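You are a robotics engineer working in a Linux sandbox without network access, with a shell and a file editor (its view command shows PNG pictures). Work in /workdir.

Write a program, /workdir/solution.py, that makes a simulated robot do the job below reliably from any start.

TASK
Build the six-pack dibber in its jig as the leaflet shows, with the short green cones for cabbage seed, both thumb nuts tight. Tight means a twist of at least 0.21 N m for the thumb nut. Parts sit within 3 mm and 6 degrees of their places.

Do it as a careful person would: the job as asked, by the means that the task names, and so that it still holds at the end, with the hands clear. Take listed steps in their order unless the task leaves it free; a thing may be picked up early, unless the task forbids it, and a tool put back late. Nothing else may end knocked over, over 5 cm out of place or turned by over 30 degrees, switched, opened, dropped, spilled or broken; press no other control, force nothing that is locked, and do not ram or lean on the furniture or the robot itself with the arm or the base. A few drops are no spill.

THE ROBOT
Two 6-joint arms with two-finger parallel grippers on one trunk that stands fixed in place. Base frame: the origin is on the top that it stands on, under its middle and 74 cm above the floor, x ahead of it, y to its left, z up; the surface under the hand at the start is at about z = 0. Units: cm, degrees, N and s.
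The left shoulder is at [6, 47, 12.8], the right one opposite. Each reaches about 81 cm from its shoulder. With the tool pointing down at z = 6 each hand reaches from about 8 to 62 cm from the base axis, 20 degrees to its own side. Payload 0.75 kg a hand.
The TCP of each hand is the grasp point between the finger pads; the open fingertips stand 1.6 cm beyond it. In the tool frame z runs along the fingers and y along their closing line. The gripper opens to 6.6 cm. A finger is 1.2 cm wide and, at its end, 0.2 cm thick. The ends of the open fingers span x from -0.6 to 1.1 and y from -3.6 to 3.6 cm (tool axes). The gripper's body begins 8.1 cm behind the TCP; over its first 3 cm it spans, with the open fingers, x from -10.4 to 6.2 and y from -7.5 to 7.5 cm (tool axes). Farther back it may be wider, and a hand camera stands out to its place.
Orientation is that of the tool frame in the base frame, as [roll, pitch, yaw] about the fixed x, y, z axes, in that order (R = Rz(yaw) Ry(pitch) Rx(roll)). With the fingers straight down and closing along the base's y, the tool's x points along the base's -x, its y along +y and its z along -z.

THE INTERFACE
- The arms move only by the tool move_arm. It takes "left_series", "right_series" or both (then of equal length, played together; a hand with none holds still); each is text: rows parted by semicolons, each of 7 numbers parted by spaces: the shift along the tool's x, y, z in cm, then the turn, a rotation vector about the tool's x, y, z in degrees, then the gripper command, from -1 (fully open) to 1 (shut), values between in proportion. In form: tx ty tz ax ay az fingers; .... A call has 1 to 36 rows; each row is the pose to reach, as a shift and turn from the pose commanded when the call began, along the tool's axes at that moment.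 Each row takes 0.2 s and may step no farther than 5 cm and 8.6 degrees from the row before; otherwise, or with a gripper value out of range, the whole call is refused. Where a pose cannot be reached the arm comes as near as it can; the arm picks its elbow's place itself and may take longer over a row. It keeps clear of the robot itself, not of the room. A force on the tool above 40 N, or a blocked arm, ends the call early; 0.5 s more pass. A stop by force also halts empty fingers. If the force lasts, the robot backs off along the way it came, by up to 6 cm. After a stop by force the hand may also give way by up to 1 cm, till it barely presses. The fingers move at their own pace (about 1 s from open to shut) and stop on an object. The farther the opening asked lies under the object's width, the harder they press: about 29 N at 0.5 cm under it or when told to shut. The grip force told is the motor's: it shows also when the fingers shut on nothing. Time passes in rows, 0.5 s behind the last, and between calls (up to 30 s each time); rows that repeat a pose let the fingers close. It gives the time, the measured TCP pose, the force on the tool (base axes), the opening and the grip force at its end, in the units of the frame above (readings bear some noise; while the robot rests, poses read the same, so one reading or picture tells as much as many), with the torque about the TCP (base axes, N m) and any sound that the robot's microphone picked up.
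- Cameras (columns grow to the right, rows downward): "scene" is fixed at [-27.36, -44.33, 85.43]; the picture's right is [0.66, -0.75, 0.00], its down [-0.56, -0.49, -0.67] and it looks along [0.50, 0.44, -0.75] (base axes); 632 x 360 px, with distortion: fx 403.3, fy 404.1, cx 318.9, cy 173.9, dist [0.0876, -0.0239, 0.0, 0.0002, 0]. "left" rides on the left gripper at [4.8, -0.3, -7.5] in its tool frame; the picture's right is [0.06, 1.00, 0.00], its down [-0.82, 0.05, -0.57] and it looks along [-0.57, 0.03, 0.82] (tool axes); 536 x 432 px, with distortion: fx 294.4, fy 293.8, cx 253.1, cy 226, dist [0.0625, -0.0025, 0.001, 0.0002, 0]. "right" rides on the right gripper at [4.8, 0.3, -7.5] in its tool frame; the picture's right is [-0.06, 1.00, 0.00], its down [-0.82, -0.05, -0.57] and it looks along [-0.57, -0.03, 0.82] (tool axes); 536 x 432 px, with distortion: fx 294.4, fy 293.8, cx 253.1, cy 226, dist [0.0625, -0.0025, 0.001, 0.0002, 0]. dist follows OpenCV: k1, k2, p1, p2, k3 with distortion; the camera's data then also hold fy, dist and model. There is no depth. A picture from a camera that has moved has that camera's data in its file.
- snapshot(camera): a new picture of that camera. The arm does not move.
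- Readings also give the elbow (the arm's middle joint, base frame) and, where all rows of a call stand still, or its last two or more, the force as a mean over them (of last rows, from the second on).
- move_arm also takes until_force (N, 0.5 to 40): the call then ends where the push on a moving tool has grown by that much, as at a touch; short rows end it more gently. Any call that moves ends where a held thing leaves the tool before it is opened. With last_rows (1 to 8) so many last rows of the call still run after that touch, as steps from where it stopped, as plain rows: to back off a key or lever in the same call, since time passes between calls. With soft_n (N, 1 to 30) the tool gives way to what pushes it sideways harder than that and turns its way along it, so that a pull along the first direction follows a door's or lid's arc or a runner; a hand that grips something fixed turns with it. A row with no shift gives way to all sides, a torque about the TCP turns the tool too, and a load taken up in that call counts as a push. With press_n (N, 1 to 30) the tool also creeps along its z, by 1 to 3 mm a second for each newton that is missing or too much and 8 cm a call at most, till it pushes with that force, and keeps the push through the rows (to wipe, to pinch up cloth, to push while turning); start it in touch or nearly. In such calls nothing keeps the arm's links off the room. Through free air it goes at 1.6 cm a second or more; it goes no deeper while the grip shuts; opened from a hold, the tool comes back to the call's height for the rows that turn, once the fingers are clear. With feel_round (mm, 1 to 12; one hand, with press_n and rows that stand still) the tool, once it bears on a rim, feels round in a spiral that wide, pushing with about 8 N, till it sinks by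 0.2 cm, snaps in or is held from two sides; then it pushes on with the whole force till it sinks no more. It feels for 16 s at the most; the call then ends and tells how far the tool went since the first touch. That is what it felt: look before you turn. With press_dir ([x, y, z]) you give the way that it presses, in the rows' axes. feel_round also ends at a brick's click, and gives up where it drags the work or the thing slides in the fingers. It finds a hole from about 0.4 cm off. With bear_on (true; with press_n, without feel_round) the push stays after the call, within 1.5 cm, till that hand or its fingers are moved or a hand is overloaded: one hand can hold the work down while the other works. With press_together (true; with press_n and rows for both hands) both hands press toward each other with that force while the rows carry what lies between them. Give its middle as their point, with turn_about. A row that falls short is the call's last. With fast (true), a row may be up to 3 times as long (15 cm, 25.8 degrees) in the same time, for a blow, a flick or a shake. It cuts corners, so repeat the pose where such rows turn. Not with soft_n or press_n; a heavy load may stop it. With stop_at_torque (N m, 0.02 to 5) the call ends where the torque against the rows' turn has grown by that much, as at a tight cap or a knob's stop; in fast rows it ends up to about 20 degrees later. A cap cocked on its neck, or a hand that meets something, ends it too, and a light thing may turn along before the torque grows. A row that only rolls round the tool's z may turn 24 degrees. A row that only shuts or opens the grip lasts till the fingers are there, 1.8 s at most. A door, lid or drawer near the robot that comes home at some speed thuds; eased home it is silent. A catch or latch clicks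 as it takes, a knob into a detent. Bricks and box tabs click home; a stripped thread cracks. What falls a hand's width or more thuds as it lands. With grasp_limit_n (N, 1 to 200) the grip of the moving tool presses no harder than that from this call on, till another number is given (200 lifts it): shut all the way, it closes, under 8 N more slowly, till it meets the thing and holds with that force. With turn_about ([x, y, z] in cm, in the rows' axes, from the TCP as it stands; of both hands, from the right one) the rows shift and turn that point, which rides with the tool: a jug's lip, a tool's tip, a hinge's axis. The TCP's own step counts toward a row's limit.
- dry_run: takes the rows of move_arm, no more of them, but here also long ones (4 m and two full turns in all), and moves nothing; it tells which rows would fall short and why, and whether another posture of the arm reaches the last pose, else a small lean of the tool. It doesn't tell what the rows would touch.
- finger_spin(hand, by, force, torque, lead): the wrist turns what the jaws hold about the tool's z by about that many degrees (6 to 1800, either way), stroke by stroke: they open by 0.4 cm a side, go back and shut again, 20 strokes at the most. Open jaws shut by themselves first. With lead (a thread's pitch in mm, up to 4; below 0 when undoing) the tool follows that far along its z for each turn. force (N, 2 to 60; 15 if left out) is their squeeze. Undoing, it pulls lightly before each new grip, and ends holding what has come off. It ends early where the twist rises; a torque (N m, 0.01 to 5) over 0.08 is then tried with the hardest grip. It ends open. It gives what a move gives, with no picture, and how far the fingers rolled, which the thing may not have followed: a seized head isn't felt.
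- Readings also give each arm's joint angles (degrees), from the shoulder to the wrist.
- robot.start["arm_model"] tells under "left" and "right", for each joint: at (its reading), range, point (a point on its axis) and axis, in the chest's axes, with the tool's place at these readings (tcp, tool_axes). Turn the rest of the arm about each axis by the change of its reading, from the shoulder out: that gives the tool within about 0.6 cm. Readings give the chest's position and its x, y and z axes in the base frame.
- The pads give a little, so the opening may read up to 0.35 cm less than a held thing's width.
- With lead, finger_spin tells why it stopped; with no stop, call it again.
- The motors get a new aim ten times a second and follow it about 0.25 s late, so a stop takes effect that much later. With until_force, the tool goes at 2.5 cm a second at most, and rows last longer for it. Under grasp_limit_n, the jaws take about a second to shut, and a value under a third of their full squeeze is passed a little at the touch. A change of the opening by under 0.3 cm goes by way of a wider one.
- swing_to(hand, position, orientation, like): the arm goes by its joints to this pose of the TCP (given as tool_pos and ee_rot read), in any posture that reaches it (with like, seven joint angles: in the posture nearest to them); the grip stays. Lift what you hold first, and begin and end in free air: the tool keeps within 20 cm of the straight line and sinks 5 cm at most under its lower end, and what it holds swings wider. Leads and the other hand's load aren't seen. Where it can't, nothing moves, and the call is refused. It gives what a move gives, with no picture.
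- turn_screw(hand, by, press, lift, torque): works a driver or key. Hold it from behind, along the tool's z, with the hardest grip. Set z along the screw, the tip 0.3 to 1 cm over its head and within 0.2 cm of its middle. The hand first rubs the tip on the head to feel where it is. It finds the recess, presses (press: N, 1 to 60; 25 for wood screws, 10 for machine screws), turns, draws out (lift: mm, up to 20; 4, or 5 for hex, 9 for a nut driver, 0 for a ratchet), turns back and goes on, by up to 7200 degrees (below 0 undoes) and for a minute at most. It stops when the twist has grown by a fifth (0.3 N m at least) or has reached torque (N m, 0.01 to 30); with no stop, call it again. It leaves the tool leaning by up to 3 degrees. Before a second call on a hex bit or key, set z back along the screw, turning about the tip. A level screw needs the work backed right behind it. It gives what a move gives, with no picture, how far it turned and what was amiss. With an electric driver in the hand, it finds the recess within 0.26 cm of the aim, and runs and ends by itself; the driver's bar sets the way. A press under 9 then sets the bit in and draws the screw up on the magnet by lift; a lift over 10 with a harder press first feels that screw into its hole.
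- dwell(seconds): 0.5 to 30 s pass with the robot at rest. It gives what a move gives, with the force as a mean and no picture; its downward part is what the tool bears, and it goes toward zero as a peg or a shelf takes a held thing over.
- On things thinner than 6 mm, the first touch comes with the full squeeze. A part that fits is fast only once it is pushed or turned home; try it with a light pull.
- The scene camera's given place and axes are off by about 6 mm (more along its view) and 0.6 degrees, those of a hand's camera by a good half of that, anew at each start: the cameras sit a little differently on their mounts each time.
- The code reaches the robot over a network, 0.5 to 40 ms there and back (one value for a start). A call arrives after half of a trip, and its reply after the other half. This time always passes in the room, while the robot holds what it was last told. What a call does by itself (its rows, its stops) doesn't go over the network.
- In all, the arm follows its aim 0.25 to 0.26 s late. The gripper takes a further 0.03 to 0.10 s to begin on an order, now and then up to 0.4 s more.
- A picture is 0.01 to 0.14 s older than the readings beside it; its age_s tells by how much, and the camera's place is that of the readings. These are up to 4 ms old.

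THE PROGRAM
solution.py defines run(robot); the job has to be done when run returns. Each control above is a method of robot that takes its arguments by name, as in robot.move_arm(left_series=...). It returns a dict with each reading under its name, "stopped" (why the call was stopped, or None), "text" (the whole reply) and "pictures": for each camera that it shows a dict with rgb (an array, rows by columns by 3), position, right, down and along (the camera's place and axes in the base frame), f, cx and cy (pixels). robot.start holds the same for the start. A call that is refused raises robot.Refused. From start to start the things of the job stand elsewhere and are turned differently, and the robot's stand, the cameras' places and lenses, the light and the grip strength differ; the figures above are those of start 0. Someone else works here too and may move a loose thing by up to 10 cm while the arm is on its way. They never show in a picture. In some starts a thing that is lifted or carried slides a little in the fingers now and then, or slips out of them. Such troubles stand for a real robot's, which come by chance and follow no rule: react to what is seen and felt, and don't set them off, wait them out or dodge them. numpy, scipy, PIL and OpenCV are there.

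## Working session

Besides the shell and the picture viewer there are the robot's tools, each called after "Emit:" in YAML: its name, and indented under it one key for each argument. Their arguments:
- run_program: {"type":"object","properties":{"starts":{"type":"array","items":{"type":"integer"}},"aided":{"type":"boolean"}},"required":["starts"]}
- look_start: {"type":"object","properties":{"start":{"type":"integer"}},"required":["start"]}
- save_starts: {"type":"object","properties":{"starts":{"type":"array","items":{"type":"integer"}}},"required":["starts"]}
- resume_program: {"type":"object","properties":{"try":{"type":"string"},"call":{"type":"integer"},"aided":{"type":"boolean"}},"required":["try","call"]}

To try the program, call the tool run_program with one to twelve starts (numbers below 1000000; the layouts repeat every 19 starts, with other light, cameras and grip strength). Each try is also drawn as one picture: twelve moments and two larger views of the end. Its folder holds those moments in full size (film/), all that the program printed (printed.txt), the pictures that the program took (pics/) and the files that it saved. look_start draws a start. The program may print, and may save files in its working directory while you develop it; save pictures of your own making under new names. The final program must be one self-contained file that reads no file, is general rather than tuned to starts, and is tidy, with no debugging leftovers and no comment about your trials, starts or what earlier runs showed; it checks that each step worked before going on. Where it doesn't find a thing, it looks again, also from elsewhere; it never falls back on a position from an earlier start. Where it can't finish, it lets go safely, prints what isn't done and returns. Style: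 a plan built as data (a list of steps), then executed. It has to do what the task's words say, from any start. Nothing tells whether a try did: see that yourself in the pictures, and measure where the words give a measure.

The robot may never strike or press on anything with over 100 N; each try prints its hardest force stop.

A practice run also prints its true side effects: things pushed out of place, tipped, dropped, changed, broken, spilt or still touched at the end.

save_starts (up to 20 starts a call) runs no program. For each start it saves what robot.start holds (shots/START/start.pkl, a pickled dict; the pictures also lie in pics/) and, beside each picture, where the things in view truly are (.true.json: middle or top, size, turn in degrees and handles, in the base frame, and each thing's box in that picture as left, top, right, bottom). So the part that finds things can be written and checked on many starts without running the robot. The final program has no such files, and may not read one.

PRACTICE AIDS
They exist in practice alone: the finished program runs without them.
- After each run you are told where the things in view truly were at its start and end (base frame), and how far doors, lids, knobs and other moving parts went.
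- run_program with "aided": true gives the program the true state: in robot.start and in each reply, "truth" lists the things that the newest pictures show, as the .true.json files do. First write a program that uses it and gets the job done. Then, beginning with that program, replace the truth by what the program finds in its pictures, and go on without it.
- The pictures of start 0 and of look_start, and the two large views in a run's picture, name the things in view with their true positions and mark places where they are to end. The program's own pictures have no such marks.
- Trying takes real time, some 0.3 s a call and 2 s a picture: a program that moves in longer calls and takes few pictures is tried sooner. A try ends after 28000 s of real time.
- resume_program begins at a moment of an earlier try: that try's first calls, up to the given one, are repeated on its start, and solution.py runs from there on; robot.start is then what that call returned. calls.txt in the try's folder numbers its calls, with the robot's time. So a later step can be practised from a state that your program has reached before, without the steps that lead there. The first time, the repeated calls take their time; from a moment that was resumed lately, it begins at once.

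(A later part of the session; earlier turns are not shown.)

```bash
cd /workdir && wc -l src/*.py && ls runs | tail -30
```

```text
  205 src/10_geom.py
  207 src/20_view.py
  141 src/30_arm.py
  116 src/40_things.py
  220 src/45_parts.py
   81 src/50_routes.py
  129 src/55_grasps.py
  177 src/70_job.py
  328 src/80_fit.py
  165 src/90_plan.py
 1769 total
028_start50
028_start51
028_start52
028_start53
028_start54
028_start55
029_start56
029_start57
029_start58
029_start59
029_start60
029_start61
029_start62
029_start63
029_start64
029_start65
029_start66
029_start67
030_start68
030_start69
030_start70
030_start71
030_start72
030_start73
030_start74
030_start75
030_start77
030_start78
030_start79
030_start84
```

```bash
cd /workdir && cat src/10_geom.py src/20_view.py
```

```text
"""Builds the six-pack dibber in its jig: six short cones, keeper plate, two spacers, handle, two thumb nuts.

The hands survey the bench and calibrate themselves on the dibber plate. Then the steps of PLAN are carried out:
each part is measured in the hand camera, gripped, measured again in the grip, fitted and checked.
Units: cm, degrees, N. Poses are 4 x 4 matrices in the base frame; a part's origin is the middle of its underside.
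"""
from collections import namedtuple
from contextlib import suppress

import cv2
import numpy as np
from scipy.ndimage import gaussian_filter1d
from scipy.optimize import linear_sum_assignment
from scipy.spatial.transform import Rotation

# ---------------------------------------------------------------- geometry

UP = np.array([0.0, 0.0, 1.0])


def turn(axis, degrees):
    """Rotation matrices about the x (0), y (1) or z (2) axis."""
    angle = np.radians(degrees)
    j, k = (axis + 1) % 3, (axis + 2) % 3
    rot = np.zeros(np.shape(angle) + (3, 3))
    rot[..., axis, axis] = 1
    rot[..., j, j] = rot[..., k, k] = np.cos(angle)
    rot[..., k, j], rot[..., j, k] = np.sin(angle), -np.sin(angle)
    return rot


def frame(position=(0, 0, 0), rot=np.eye(3)):
    position = np.asarray(position, float)
    pose = np.zeros(np.broadcast_shapes(position.shape[:-1], rot.shape[:-2]) + (4, 4))
    pose[..., :3, :3], pose[..., :3, 3], pose[..., 3, 3] = rot, position, 1
    return pose


def inverse(pose):
    return np.linalg.inv(pose)


def apply(pose, points):
    return np.asarray(points, float) @ np.swapaxes(pose[..., :3, :3], -1, -2) + (
        pose[:3, 3] if pose.ndim == 2 else pose[..., None, :3, 3])


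def from_row(row):
    """The pose of a shift and a rotation vector."""
    return frame(row[..., :3], Rotation.from_rotvec(row[..., 3:6], degrees=True).as_matrix())


def to_row(pose):
    return np.concatenate([pose[..., :3, 3], Rotation.from_matrix(pose[..., :3, :3]).as_rotvec(degrees=True)], -1)


def shifted(pose, shift):
    return frame(shift) @ pose


def length(vectors):
    return np.linalg.norm(vectors, axis=-1)


def unit(vectors):
    return vectors / np.maximum(length(vectors), 1e-9)[..., None]


def angle_between(a, b):
    return np.degrees(np.arccos(np.clip(np.sum(unit(a) * unit(b), -1), -1, 1)))


def lean(pose):
    return angle_between(pose[..., :3, 2], UP)


def heading(vector):
    return np.degrees(np.arctan2(vector[..., 1], vector[..., 0]))


def ring(radius, z, centre=(0, 0), count=32):
    angle = np.linspace(0, 2 * np.pi, count, endpoint=False)
    return np.c_[centre[0] + radius * np.cos(angle), centre[1] + radius * np.sin(angle), np.full(count, z)]


def corners(half_x, half_y, *heights):
    return np.array([[x, y, z] for x in (-half_x, half_x) for y in (-half_y, half_y) for z in heights], float)


class Solid:
    """A box standing on the origin of its pose, with its upright edges rounded (so also a cylinder)."""

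    def __init__(self, pose, half_x, half_y, height, rounding=0.0, alike=False):
        self.into = inverse(pose @ frame((0, 0, height / 2)))
        self.half = np.array([half_x, half_y, height / 2])
        self.rounding, self.alike = rounding, alike

    def distance(self, points):
        d = np.abs(apply(self.into, points)) - self.half
        x, y = d[..., 0] + self.rounding, d[..., 1] + self.rounding
        flat = np.hypot(np.maximum(x, 0), np.maximum(y, 0)) + np.minimum(np.maximum(x, y), 0) - self.rounding
        return np.hypot(np.maximum(flat, 0), np.maximum(d[..., 2], 0)) + np.minimum(np.maximum(flat, d[..., 2]), 0)

    def hides(self, eye, points):
        """Whether the solid stands between the eye and each point; one that looks alike also hides it from behind."""
        start, rays = apply(self.into, eye), self.into[:3, :3] @ (points - eye).T + 1e-9
        a, b = (-self.half - start)[:, None] / rays, (self.half - start)[:, None] / rays
        enter, leave = np.maximum(np.minimum(a, b).max(0), 0), np.minimum(np.maximum(a, b).min(0), 9 if self.alike else 1)
        hidden = enter < leave
        if self.rounding and hidden.any():
            hidden[hidden] = self.distance(eye + (enter + leave)[hidden, None] / 2 * (points[hidden] - eye)) < 0
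        return hidden


def cylinder(pose, radius, height):
    return Solid(pose, radius, radius, height, radius)


# ---------------------------------------------------------------- the arms

UPPER_ARM, FOREARM, HAND, ELBOW_STRAIGHT = 30.594, 30.0, 19.98, 11.31
TOOL_AXES = np.array([[0.0, 0, 1], [0, 1, 0], [-1, 0, 0]])
POINTING_DOWN = np.diag([-1.0, 1, -1])
JOINT_LOW = np.array([-168, -95, 29, -120, 15, -168])
JOINT_HIGH = np.array([168, 64, 168, 120, 121, 168])
FINGER_OPEN, FINGERTIP = 6.6, 1.6


class Chain:
    """The kinematics of the right arm (side 1) or the left one (side -1), its shoulder shifted and tilted by an error."""

    def __init__(self, side, error=np.zeros(6)):
        self.side, self.base = side, frame((6.0, -47.0 * side, 12.8)) @ from_row(error)
        self.shoulder = self.base[:3, 3]

    def links(self, joints):
        """The elbow, the wrist and the tool's pose."""
        q = np.moveaxis(np.asarray(joints, float), -1, 0)
        swing = self.base[:3, :3] @ turn(2, self.side * q[0])
        elbow = self.shoulder + UPPER_ARM * (swing @ turn(1, q[1] + ELBOW_STRAIGHT - 90))[..., 0]
        forearm = swing @ turn(1, q[1] + q[2] - 90) @ turn(0, self.side * q[3])
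        wrist = elbow + FOREARM * forearm[..., 0]
        rot = forearm @ turn(1, q[4]) @ turn(0, self.side * q[5]) @ TOOL_AXES
        return elbow, wrist, frame(wrist + HAND * rot[..., 2], rot)

    def pose(self, joints):
        return self.links(joints)[-1]

    def joints(self, pose):
        """Elbow up and wrist bent down; out of reach the elbow comes out straight."""
        pose = inverse(self.base) @ pose
        wrist = pose[..., :3, 3] - HAND * pose[..., :3, 2]
        reach, swing = length(wrist), heading(wrist)
        bend = np.arccos(np.clip((reach ** 2 - UPPER_ARM ** 2 - FOREARM ** 2) / (2 * UPPER_ARM * FOREARM), -1, 1))
        rise = np.arcsin(wrist[..., 2] / reach) + np.arctan2(FOREARM * np.sin(bend), UPPER_ARM + FOREARM * np.cos(bend))
        lift, elbow = 90 - ELBOW_STRAIGHT - np.degrees(rise), np.degrees(bend) + ELBOW_STRAIGHT
        m = np.swapaxes(turn(2, swing) @ turn(1, lift + elbow - 90), -1, -2) @ pose[..., :3, :3] @ TOOL_AXES.T
        roll, spin = np.arctan2(m[..., 1, 0], -m[..., 2, 0]), np.arctan2(m[..., 0, 1], m[..., 0, 2])
        return np.stack([self.side * swing, lift, elbow, self.side * np.degrees(roll),
                         np.degrees(np.arccos(np.clip(m[..., 0, 0], -1, 1))), self.side * np.degrees(spin)], -1)

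    def sag(self, joints):
        """By how much each joint's aim has to lead for the weight that it bears."""
        elbow, wrist, tool = self.links(joints)
        tcp, outward = tool[..., :3, 3], unit((wrist - self.shoulder) * (1, 1, 0))
        out = [np.sum((point - self.shoulder) * outward, -1) / 100 for point in (elbow, wrist, tcp)]
        lead = np.zeros(np.shape(joints))
        lead[..., 1] = -2.02 * out[0] - 0.25 * out[1] - 1.21 * out[2]
        lead[..., 2] = 0.95 * (out[1] - out[0]) - 2.38 * (out[2] - out[0])
        lead[..., 3] = 0.025 * self.side * np.sum(np.cross(tcp - wrist, UP) * unit(wrist - elbow), -1)
        return lead

    def spheres(self, joints, in_hand):
        """The centres and radii of the spheres in the tool frame, of the forearm and of the upper arm."""
        elbow, wrist, tool = self.links(joints)
        steps = np.linspace(0, 1, 6)[:, None]
        forearm = wrist[..., None, :] + steps * (elbow - wrist)[..., None, :]
        upper_arm = elbow[..., None, :] + steps[1:3] * (self.shoulder - elbow)[..., None, :]
        return np.concatenate([apply(tool, in_hand[:, :3]), forearm, upper_arm], -2), np.r_[in_hand[:, 3], [4.5] * 8]


def within_limits(joints):
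    return ((joints > JOINT_LOW) & (joints < JOINT_HIGH)).all(-1)


def finger_section(z):
    """The span in x, the gap to the gripping plane and the thickness of a finger at a z of the tool."""
    levels = (-8.1, -5.2, -2.3, 0.0, FINGERTIP)
    return [np.interp(z, levels, values) for values in ((-2.5, -2.5, -1.55, -0.8, -0.25), (2.7, 2.7, 1.9, 1.3, 0.85),
                                                        (0.4, 0.4, 0.0, 0.0, 0.0), (2.5, 2.7, 2.1, 1.0, 0.2))]


def hand_spheres(opening):
    """Rows of x, y, z and radius that fill the gripper, in the tool frame."""
    spheres = []
    for z in (1.45, 1.1, 0.65, 0.1, -0.6, -1.5, -2.6, -3.9, -5.2, -6.8):
        back, front, gap, thickness = finger_section(z)
        radius = thickness / 2
        spheres += [(x, sign * (opening / 2 + gap + radius), z, radius)
                    for sign in (-1, 1) for x in np.linspace(back + 0.8 * radius, front - 0.8 * radius, 3)]
    spheres += [(x, y, -9.5, 1.6) for x in (-0.2, 1.0) for y in np.linspace(-6.3, 6.3, 8)]
    spheres += [(5.0, 0, -8.3, 1.15), (3.4, 0, -9.2, 1.2), (-3.8, 0, -12, 2.2)]
    spheres += [(x, y, z, 1.7) for x in (-10.2, -7.4) for y in (-1.4, 1.4) for z in (-11, -12.8)]
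    spheres += [(0, 0, z, 3.7) for z in (-12, -15, -18, -21)]
    return np.array(spheres)


# ---------------------------------------------------------------- seeing

Contour = namedtuple("Contour", "role points shade")
Contour.__doc__ = "The outline of a convex 'body', or of a 'face' or 'hole' at one end; the thing has more of the shade."
Trace = namedtuple("Trace", "view points lines owners sought")
Trace.__doc__ = "Points of a thing, the lines in a view on which they were seen, their contours, and the number sought of each."


def camera_pose(picture):
    u, _, v = np.linalg.svd(np.c_[picture["right"], picture["down"], picture["along"]])
    return frame(picture["position"], u @ v)


def ramp(values, zero, one):
    return np.clip((values - zero) / (one - zero), 0, 1)


SHADES = {
    "light": lambda green, blue, level: 2.5 * level,
    "dark": lambda green, blue, level: 2 * ramp(green + blue, 0.03, 0.2) - level,
    "white": lambda green, blue, level: 3 * (level + blue),
    "paper": lambda green, blue, level: ramp(level, 0.05, 0.2) * ramp(blue, -0.15, -0.08),
    "green": lambda green, blue, level: ramp(green, 0.2, 0.42) * ramp(blue, 0.05, -0.12),
    "greenish": lambda green, blue, level: SHADES["green"](green, blue, level) - 0.5 * ramp(level, -0.1, 0.25),
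    "blue": lambda green, blue, level: ramp(blue, 0.15, 0.33) * ramp(green, 0.1, 0.25),
    "brown": lambda green, blue, level: ramp(green, -0.06, -0.14) * ramp(level, 0.05, -0.1) * ramp(green, -0.5, -0.4),
    "wood": lambda green, blue, level: ramp(blue, -0.08, -0.2) * ramp(green, 0.05, -0.05),
    "black": lambda green, blue, level: ramp(level, -0.35, -0.65) * ramp(green + blue, 0.06, 0.18) * ramp(green, 0.4, 0.28),
    "grey": lambda green, blue, level: ramp(green + blue, 0.06, 0.16) * ramp(level, -0.25, 0.05) * ramp(green, 0.3, 0.2),
}


class View:
    """An undistorted picture of a hand camera. Its pose follows the arm's calibration."""

    def __init__(self, arm, picture):
        self.arm = arm
        self.reading = arm.nominal.joints(camera_pose(picture) @ inverse(arm.nominal_mount))
        self.lens = np.array([[picture["f"], 0, picture["cx"]], [0, picture["fy"], picture["cy"]], [0, 0, 1]])
        self.size = np.array(picture["rgb"].shape[1::-1])
        source = cv2.initUndistortRectifyMap(self.lens, np.array(picture["dist"], float), None, self.lens,
                                             tuple(self.size), cv2.CV_32FC1)
        self.rgb = cv2.remap(picture["rgb"], *source, cv2.INTER_CUBIC)
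        self.clear = ((np.dstack(source) > 2) & (np.dstack(source) < self.size - 3)).all(-1).astype(np.uint8)
        rim = 0.4 if arm.mount is arm.nominal_mount else 0.15
        for sign in (-1, 1):
            finger = [(x, sign * (arm.opening / 2 + y), z) for z in (-5.2, -2.3, 0, FINGERTIP + rim)
                      for back, front, gap, thickness in [finger_section(z)]
                      for x in (back - rim, front + rim) for y in (gap - rim, gap + thickness + rim)]
            cv2.fillConvexPoly(self.clear, cv2.convexHull(self.pixels(finger, arm.mount).astype(np.int32)), 0)

    @property
    def camera(self):
        return self.arm.chain.pose(self.reading + self.arm.offsets) @ self.arm.mount

    def pixels(self, points, camera):
        seen = apply(inverse(camera), points) @ self.lens.T
        return np.where(seen[..., 2:] > 0.5, seen[..., :2] / np.maximum(seen[..., 2:], 0.5), -1e4)

    def shows(self, points, camera, solids=()):
        """Whether the points are in the picture, behind neither a finger nor one of the solids."""
        column, row = np.clip(self.pixels(points, camera).round().astype(int), 0, self.size - 1).T
        shown = self.clear[row, column] > 0
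        if solids and shown.any():
            inside = points[shown]
            shown[shown] = ~np.any([solid.hides(camera[:3, 3], inside) for solid in solids], 0)
        return shown

    def colours(self, pixels):
        """The colours at a two-dimensional array of pixels."""
        return cv2.remap(self.rgb, pixels.astype(np.float32), None, cv2.INTER_CUBIC).astype(np.float32)

    def shade(self, name, colours):
        """How much the colours have of a shade, judged against the bench's colour."""
        red, green, blue = np.moveaxis(np.log((np.maximum(colours, 0) + 4) / (self.arm.bench_colour + 4)), -1, 0)
        return SHADES[name](green - red, blue - green, (red + green + blue) / 3)

    def trace(self, contours, pose, reach, solids=(), camera=None):
        """Seeks the edges of a thing within so many pixels of where they would be at the pose."""
        camera = self.camera if camera is None else camera
        steps = np.arange(-reach - 2, reach + 2.01, 0.5)
        points, lines, owners, sought = [np.zeros((0, 3))], [np.zeros((0, 3))], [], np.zeros(len(contours))
        for index, contour, local, normals in self.outlines(contours, inverse(pose) @ camera):
            shown = self.shows(apply(pose, local), camera, solids)
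            if not shown.any():
                continue
            local, normals = local[shown], normals[shown] * (-1 if contour.role == "hole" else 1)
            pixels = self.pixels(apply(pose, local), camera)
            colours = gaussian_filter1d(self.colours(pixels[:, None] + steps[:, None] * normals[:, None]), 1, axis=1)
            shade = self.shade(contour.shade, colours)
            slope = length(colours[:, 5:-3] - colours[:, 3:-5]) / self.arm.bench_colour.mean()
            score = slope * np.clip(2 * (shade[:, :-8] - shade[:, 8:]), 0, 1) / (1 + (steps[4:-4] / reach) ** 2)
            best = score[:, 1:-1].argmax(1) + 1
            before, peak, after = (slope[np.arange(len(best)), best + k] for k in (-1, 0, 1))
            fine = np.clip(0.5 * (before - after) / np.minimum(before - 2 * peak + after, -1e-6), -1.5, 1.5)
            found = score[np.arange(len(best)), best] > 0.02
            offsets = np.sum(pixels * normals, -1) + steps[best + 4] + 0.5 * fine
            points.append(local[found])
            lines.append(np.c_[normals, -offsets][found] @ self.lens)
            owners += [index] * found.sum()
            sought[index] = len(local)
        return Trace(self, np.concatenate(points), np.concatenate(lines), np.array(owners, int), sought)

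    def outlines(self, contours, camera):
        """Each contour that faces the camera, points along it, and the outward directions there in the picture."""
        outlines = []
        for index, contour in enumerate(contours):
            pixels = self.pixels(contour.points, camera)
            centre = contour.points.mean(0)
            turned_away = contour.role != "body" and unit(camera[:3, 3] - centre)[2] * np.sign(centre[2]) < 0.25
            if turned_away or (pixels == -1e4).any():
                continue
            hull = cv2.convexHull(pixels.astype(np.float32), returnPoints=False)[:, 0]
            points, sides = contour.points[hull], pixels[np.roll(hull, -1)] - pixels[hull]
            ends = np.r_[0, np.cumsum(length(sides))]
            count = int(np.clip(ends[-1] / 3, 12, 250))
            side, part = np.divmod(np.interp((np.arange(count) + 0.5) * ends[-1] / count, ends, np.arange(len(ends))), 1)
            side = side.astype(int)
            along = points[side] + part[:, None] * (np.roll(points, -1, 0) - points)[side]
            outlines.append((index, contour, along, self.pixels(along, camera), unit(sides[side, ::-1] * (1, -1))))
        for index, contour, along, pixels, normals in outlines:
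            free = np.ones(len(along), bool)
            for _, other, _, rim, outward in outlines:
                if other is not contour and other.role == contour.role == "body":
                    free &= (pixels @ outward.T - np.sum(rim * outward, -1)).max(1) > 0.5
            yield index, contour, along[free], normals[free]


def misses(trace, pose, camera):
    """By how many pixels the traced points lie beside their lines."""
    seen = apply(inverse(camera) @ pose, trace.points)
    return np.sum(seen * trace.lines, -1) / seen[:, 2]


def solve(errors, start, traces, noise):
    """Robust Gauss-Newton; the unknowns are in units of their doubt, and one view counts as 25 edge points."""
    share = np.concatenate([np.full(len(t.points), min(1, 25 / max(len(t.points), 1))) for t in traces])
    x = np.array(start, float)
    for spread in (8 * noise, 4 * noise, 2 * noise, 1.5 * noise, 1.5 * noise):
        error = errors(x)
        slopes = np.array([errors(x + step) - error for step in 1e-4 * np.eye(len(x))]) / 1e-4
        weighted = slopes * share / (noise ** 2 * (1 + (error / spread) ** 2))
        x -= np.linalg.solve(weighted @ slopes.T + np.eye(len(x)), weighted @ error + x)
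    return x


def fit(views, contours, guess, doubt, solids=(), reaches=(7, 4, 2, 2)):
    """Moves a thing onto its edges. Returns its pose, the share of its outline that fits, and the traces."""
    cameras, x, pose = [view.camera for view in views], np.zeros(6), guess

    def errors(y):
        moved = guess @ from_row(y * doubt)
        return np.concatenate([misses(trace, moved, camera) for trace, camera in zip(traces, cameras)])

    for reach in reaches:
        traces = [view.trace(contours, pose, reach, solids, camera) for view, camera in zip(views, cameras)]
        x = solve(errors, x, traces, 0.2 * reach)
        pose = guess @ from_row(x * doubt)
    fitting = counted = 0
    for trace, camera in zip(traces, cameras):
        close = abs(misses(trace, pose, camera)) < np.maximum(1, 20 / length(apply(pose, trace.points) - camera[:3, 3]))
        weights = 40 / np.maximum(trace.sought, 40)
        fitting, counted = fitting + weights[trace.owners[close]].sum(), counted + weights @ trace.sought
    return pose, fitting / max(counted, 20), traces


class Chart:
    """A level grid over the bench on which views are merged and searched."""

    def __init__(self, low, high, cell=0.25):
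        self.cell = cell
        self.grid = np.stack(np.meshgrid(*(np.arange(a, b, cell) for a, b in zip(low, high)), indexing="ij"), -1)

    def merge(self, views, shade, z, solids=()):
        """The mean of a shade over the views at a height, and how well each cell is seen."""
        points = np.dstack([self.grid, np.full(self.grid.shape[:2], z)])
        total, weights = np.zeros(points.shape[:2]), np.zeros(points.shape[:2])
        for view in views:
            camera = view.camera
            shown = view.shows(points.reshape(-1, 3), camera, solids).reshape(weights.shape)
            distance = length(points[shown] - camera[:3, 3])
            weight = ((camera[2, 3] - z) / distance) ** 3 * np.minimum(35 / distance, 1.3) ** 2
            total[shown] += weight * view.shade(shade, view.colours(view.pixels(points, camera))[shown])
            weights[shown] += weight
        return total / np.maximum(weights, 0.05), weights

    def match(self, image, pattern, radius, yaws):
        """Per cell the best answer to a pattern (a weight for each x and y of a thing), and its yaw."""
        steps = self.cell * np.arange(-round(radius / self.cell), round(radius / self.cell) + 1)
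        offsets = np.stack(np.meshgrid(steps, steps, indexing="ij"), -1)
        answers = []
        for yaw in yaws:
            kernel = pattern(*np.moveaxis(offsets @ turn(2, yaw)[:2, :2], -1, 0)).astype(float)
            kernel /= np.where(kernel > 0, kernel[kernel > 0].sum(), max(-kernel[kernel < 0].sum(), 1))
            answers.append(cv2.filter2D(image, cv2.CV_32F, kernel, borderType=cv2.BORDER_CONSTANT))
        return np.max(answers, 0), np.asarray(yaws)[np.argmax(answers, 0)]

    def peaks(self, score, yaw, least, apart, most):
        """The best cells as (score, x, y, yaw)."""
        score, found = score.copy(), []
        while len(found) < most and score.max() > least:
            cell = np.unravel_index(score.argmax(), score.shape)
            found.append((score[cell], *self.grid[cell], yaw[cell]))
            score[length(self.grid - self.grid[cell]) < apart] = -1
        return found
```

```bash
cd /workdir && cat src/30_arm.py src/40_things.py
```

```text
# ---------------------------------------------------------------- moving

FRICTION = np.array([0.05, 0.62, 0.39, 0.14, 0.2, 0.13])
TRAVEL_STEP, APPROACH_STEP, FITTING_STEP = 3.0, 1.0, 0.4


class Setback(Exception):
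    """A step did not work out; it may be tried again."""


MISHAPS = (Setback, ValueError, IndexError, cv2.error)


class Arm:
    """One arm in true coordinates: its readings are corrected by the joints' offsets, its aim for sag and friction."""

    def __init__(self, robot, name):
        self.robot, self.name = robot, name
        self.chain = self.nominal = Chain(1 if name == "right" else -1)
        self.offsets, self.slack, self.bias, self.friction = *np.zeros((3, 6)), FRICTION
        self.asked_opening, self.aim, self.aim_known = FINGER_OPEN, None, False
        self.take(robot.start)
        picture = robot.start["pictures"][name]
        self.mount = self.nominal_mount = inverse(self.nominal.pose(self.reading)) @ camera_pose(picture)
        self.bench_colour = np.median(picture["rgb"][:150].reshape(-1, 3), 0)
        self.guess_aim()

    @property
    def joints(self):
        return self.reading + self.offsets

    @property
    def pose(self):
        return self.chain.pose(self.joints)

    def take(self, reply):
        rot = Rotation.from_euler("xyz", reply[self.name + "_ee_rot"], degrees=True).as_matrix()
        self.reading = self.nominal.joints(frame(reply[self.name + "_tool_pos"], rot))
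        self.opening, self.twist = reply[self.name + "_width"], -rot[:, 2] @ reply[self.name + "_wrist_torque"]
        self.resting = reply[self.name + "_wrist_force"][2] > 12
        return reply

    def guess_aim(self):
        """After a stop the aim is known only from where the arm is."""
        self.aim, self.aim_known = self.reading + self.chain.sag(self.joints) + self.slack, False
        self.bias = np.zeros(6)

    def reset_aim(self):
        """In free air: makes the robot's aim the one that is reckoned with here, once the two have drifted apart."""
        if self.aim_known and abs(self.bias).max() < 1.2:
            return
        self.guess_aim()
        pose = self.nominal.pose(self.aim)
        angles = Rotation.from_matrix(pose[:3, :3]).as_euler("xyz", degrees=True)
        with suppress(self.robot.Refused):
            self.take(self.robot.swing_to(hand=self.name, position=pose[:3, 3].tolist(), orientation=angles.tolist(),
                                          like=np.insert(self.aim, 2, 0).tolist()))
            self.aim_known = True

    def send(self, aims, **options):
        rows = to_row(inverse(self.nominal.pose(self.aim)) @ self.nominal.pose(aims))
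        fingers = 1 - 2 * self.asked_opening / FINGER_OPEN
        series = ";".join(" ".join(f"{value:.4f}" for value in (*row, fingers)) for row in rows)
        try:
            reply = self.take(self.robot.move_arm(**{self.name + "_series": series}, **options))
        except self.robot.Refused as refusal:
            raise Setback(f"a move was refused: {refusal}") from refusal
        self.aim = aims[-1]
        if not reply["stopped"] and "out of reach" in reply["text"]:
            reply["stopped"] = "the arm fell short"
        if reply["stopped"]:
            self.guess_aim()
        return reply

    def follow(self, waypoints, step=TRAVEL_STEP, touching=False, **options):
        """Goes through joint waypoints by at most so many cm a row. Returns why it was stopped, or None."""
        knots = np.vstack([self.joints, waypoints])
        path = np.vstack([knots[:1]] + [np.linspace(a, b, 21)[1:] for a, b in zip(knots, knots[1:])])
        poses = self.chain.pose(path)
        moves = to_row(inverse(poses[:-1]) @ poses[1:])
        rows = np.r_[0, np.cumsum(np.maximum(length(moves[:, :3]) / step, length(moves[:, 3:]) / 6.5) + 1e-9)]
        marks = np.linspace(0, rows[-1], int(rows[-1]) + 2)[1:]
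        marks = np.r_[marks[:-1], rows[-1] - 0.3 * marks[0], rows[-1], rows[-1]]
        path = np.array([np.interp(marks, rows, joint) for joint in path.T]).T
        aims, previous, old_slack = [self.aim], knots[0], self.slack
        for joints, lead in zip(path, self.chain.sag(path)):
            self.slack = np.clip(self.slack + 10 * (joints - previous), -self.friction, self.friction)
            aim, previous = joints - self.offsets + lead + self.slack + self.bias, joints
            move = to_row(inverse(self.nominal.pose(aims[-1])) @ self.nominal.pose(aim))
            aims += list(np.linspace(aims[-1], aim, int(max(length(move[:3]) / 4.6, length(move[3:]) / 8)) + 2)[1:])
        for part in np.array_split(aims[1:], (len(aims) + 34) // 36):
            stopped = self.send(part, **options)["stopped"]
            if stopped:
                return stopped
        if not touching:
            error = (path[-1] - self.joints) / max(abs(path[-1] - self.joints).max(), 1)
            reversal = (self.slack - old_slack) / self.friction * (rows[-1] < 1)
            self.bias = np.clip(self.bias + 0.45 * error, -2, 2)
            self.friction = np.clip(self.friction + 0.08 * error * reversal, 0.5 * FRICTION, 1.15 * FRICTION)
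        return None

    def line(self, goal, step=APPROACH_STEP, **options):
        """Moves the tool straight to a pose."""
        start = self.pose
        move = to_row(inverse(start) @ goal)
        parts = np.linspace(0, 1, int(length(move[:3]) + length(move[3:]) / 5) + 2)[1:, None]
        return self.follow(self.chain.joints(start @ from_row(parts * move)), step, **options)

    def settle(self, goal, tolerance, points=(0, 0, FINGERTIP)):
        """Corrects till points of the tool are where the goal has them. Height counts half, less if the tool rests on a thing."""
        for tries in range(10):
            miss = length((apply(self.pose, points) - apply(goal, points)) * (1, 1, 0.25 if self.resting else 0.5)).mean()
            TRIES.append((tries, tolerance, miss, self.name, self.friction))
            if miss < tolerance * (1 + self.resting) * 1.08 ** tries:
                return
            if tries > 1 and miss > 1 or self.line(goal):
                raise Setback("the hand does not get to its place")

    def feel_down(self, depth):
        """Presses straight down, and feels round for the way on wherever the held part bears on a rim."""
        lower = self.aim + self.chain.joints(shifted(self.pose, -depth * UP)) - self.joints
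        way = unit((inverse(self.nominal.pose(self.aim)) @ self.nominal.pose(lower))[:3, 3])
        self.send(np.array([self.aim, self.aim]), press_n=6, press_dir=way.tolist(), feel_round=5)
        self.guess_aim()

    def set_fingers(self, opening):
        self.asked_opening = float(np.clip(opening, 0, FINGER_OPEN))
        self.send(np.array([self.aim, self.aim]))

    def mean_twist(self):
        """The torque against the tool's roll, over a few readings."""
        twists = [self.twist]
        for _ in range(3):
            self.send(self.aim[None])
            twists.append(self.twist)
        return np.mean(twists)

    def look(self):
        return View(self, self.robot.snapshot(camera=self.name)["pictures"][self.name])


# ---------------------------------------------------------------- the jig and what stands about

PLATE_TOP, STUD_SHOULDER, STUD_TOP = 5.7, 13.5, 14.8
HOLES = [(x, y) for y in (-2.05, 2.05) for x in (0, -4.1, 4.1)]
STUDS = [(-7.4, 0), (7.4, 0)]
PLATE_CONTOURS = [Contour("face", corners(9, 4.25, PLATE_TOP), "white")] + [
    Contour("hole", ring(0.745, PLATE_TOP, hole), "white") for hole in HOLES]
LEAFLET_FACE = frame(rot=turn(0, 63))
LEAFLET_CONTOURS = [Contour("body", apply(LEAFLET_FACE, corners(21, 14.85, 0) + (0, 14.85, 0)), "paper")]
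BLOCK_TOP = 6.2
BLOCK_HOLES = [(x, y) for x in (-6.9, -2.3, 2.3, 6.9) for y in (-2.3, 2.3)]
BLOCK_CONTOURS = [Contour("body", corners(9.5, 5, 0, BLOCK_TOP), "wood")] + [
    Contour("hole", ring(0.75, BLOCK_TOP, hole), "light") for hole in BLOCK_HOLES]
ROBOT_SOLIDS = [cylinder(frame(), 5, 4), cylinder(frame(), 4, 10), cylinder(frame((0, 0, 8), turn(1, -14.6)), 2.6, 55)] + [
    solid for foot in (frame((6, -47, 0)), frame((6, 47, 0)))
    for solid in (cylinder(foot, 10.5, 0.5), cylinder(foot, 6.5, 14), Solid(foot @ frame((-10, 0, 0)), 9, 6.5, 6))]
KEPT_FREE = [cylinder(frame(), 5.2, 12)] + [cylinder(frame((6, y, 0)), 11.2, 8.7) for y in (-47, 47)]
UNSEEN_SOLIDS = [Solid(frame((30, 0, 0)), 60, 60, 13), Solid(frame((60, 0, 0)), 24, 38, 26)]


def stud_solids(jig):
    return [cylinder(jig @ frame((*stud, PLATE_TOP)), 0.4, STUD_TOP - PLATE_TOP) for stud in STUDS]


def jig_solids(jig):
    return [Solid(jig, 13.5, 6.5, 1), Solid(jig @ frame((0, 0, 4.5)), 9, 4.25, 1.2), *stud_solids(jig),
            *(Solid(jig @ frame((x, 0, 0)), 2, 5.4, 5.5) for x in (-8.3, 8.3))]


def leaflet_solids(leaflet):
    return [Solid(leaflet @ LEAFLET_FACE @ frame((0, 14.85, -8)), 21.3, 15.2, 8.2)]


def on_bench(x, y, yaw):
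    return frame((x, y, 0), turn(2, yaw))


def box_pattern(half_x, half_y, border):
    """Counts a rectangle for and a border around it against."""
    return lambda x, y: 2 * ((abs(x) < half_x) & (abs(y) < half_y)) - (
        (abs(x) < half_x + border) & (abs(y) < half_y + border))


def plate_pattern(x, y):
    to_hole = np.min([np.hypot(x - hole[0], y - hole[1]) for hole in HOLES], 0)
    return box_pattern(8.5, 4, 0)(x, y) * (to_hole > 1.1) - (to_hole < 0.6)


def leaflet_pattern(x, y):
    """The lower margin of the sheet, seen from the bench in front of it."""
    return 2 * ((abs(x) < 21) & (y > 0) & (y < 2.5)) - ((abs(x) < 25) & (abs(y) < 2.5))


def find_plate(view, like=None):
    """The jig's pose as one view has it, and its trace; None if the plate does not show."""
    chart = Chart((0, -32), (62, 32))
    score, yaw = chart.match(chart.merge([view], "paper", PLATE_TOP)[0], plate_pattern, 10, np.arange(0, 180, 6))
    for _, x, y, yaw in chart.peaks(score, yaw, 0.45, 3, 3):
        guess = on_bench(x, y, yaw)
        if like is not None and guess[:3, 0] @ like[:3, 0] < 0:
            guess = on_bench(x, y, yaw + 180)
        pose, share, (trace,) = fit([view], PLATE_CONTOURS, guess, np.repeat((3, 6), 3), reaches=(7, 5, 3, 2, 2))
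        if share > 0.7 and trace.sought.sum() > 150:
            return pose, trace
    return None


def calibrate(arms, traces, jig):
    """Fits each arm's joint offsets, shoulder and camera mount, and the jig's pose, to all the traces of the plate."""
    doubt = np.r_[5, 5, 8, np.tile(np.repeat((3, 0.4, 0, 0.35, 0.4), (6, 5, 1, 3, 3)), 2)]
    traces = [trace for arm in arms for trace in traces if trace.view.arm is arm]
    readings = [np.array([t.view.reading for t in traces if t.view.arm is arm]).reshape(-1, 6) for arm in arms]
    owner = np.repeat(np.arange(len(traces)), [len(trace.points) for trace in traces])
    points = np.concatenate([np.c_[trace.points, np.ones(len(trace.points))] for trace in traces])
    lines = np.concatenate([trace.lines for trace in traces])

    def errors(x):
        values = x * doubt
        cameras = np.concatenate([
            Chain(arm.nominal.side, own[6:12]).pose(reading + own[:6]) @ arm.nominal_mount @ from_row(own[12:])
            for arm, reading, own in zip(arms, readings, values[3:].reshape(2, -1))])
        seen = np.einsum("nij,nj->ni", (inverse(cameras) @ jig @ on_bench(*values[:3]))[owner, :3], points)
        return np.sum(seen * lines, -1) / seen[:, 2]

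    x = np.zeros(len(doubt))
    for noise in (6, 0.6):
        x = solve(errors, x, traces, noise)
    for arm, own in zip(arms, (x * doubt)[3:].reshape(2, -1)):
        arm.offsets, arm.chain = own[:6], Chain(arm.nominal.side, own[6:12])
        arm.mount = arm.nominal_mount @ from_row(own[12:])
    return jig @ on_bench(*(x * doubt)[:3]), np.median(abs(errors(x)))


def find_leaflet(views, solids):
    chart = Chart((5, -60), (100, 60), 0.5)
    score, yaw = chart.match(chart.merge(views, "paper", 0.5, solids)[0], leaflet_pattern, 26, np.arange(-150, -29, 3))
    for _, x, y, yaw in chart.peaks(score, yaw, 0.3, 5, 1):
        return fit(views, LEAFLET_CONTOURS, on_bench(x, y, yaw), (2, 2, 0, 0, 0, 3), solids, (12, 7, 4))[0]
    return None


def find_block(views, solids, jig, known=None):
    """The pose of the block with the long cones. It takes good views to overrule a known pose."""
    if known is not None and fit(views, BLOCK_CONTOURS, known, (0.1, 0.1, 0, 0, 0, 1), solids)[1] > 0.3:
        return known
    chart = Chart((-15, -60), (75, 60), 0.5)
    wood = chart.merge(views, "wood", BLOCK_TOP, solids)[0]
    score, yaw = chart.match(wood, box_pattern(9.5, 5, 2), 14, np.arange(0, 180, 4))
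    score[length(chart.grid - jig[:2, 3]) < 12] = 0
    for _, x, y, yaw in chart.peaks(score, yaw, 0.3, 5, 12):
        pose, share, _ = fit(views, BLOCK_CONTOURS, on_bench(x, y, yaw), (1, 1, 0, 0, 0, 4), solids)
        if share > (0.35 if known is None else 0.6):
            return pose
    return known
```

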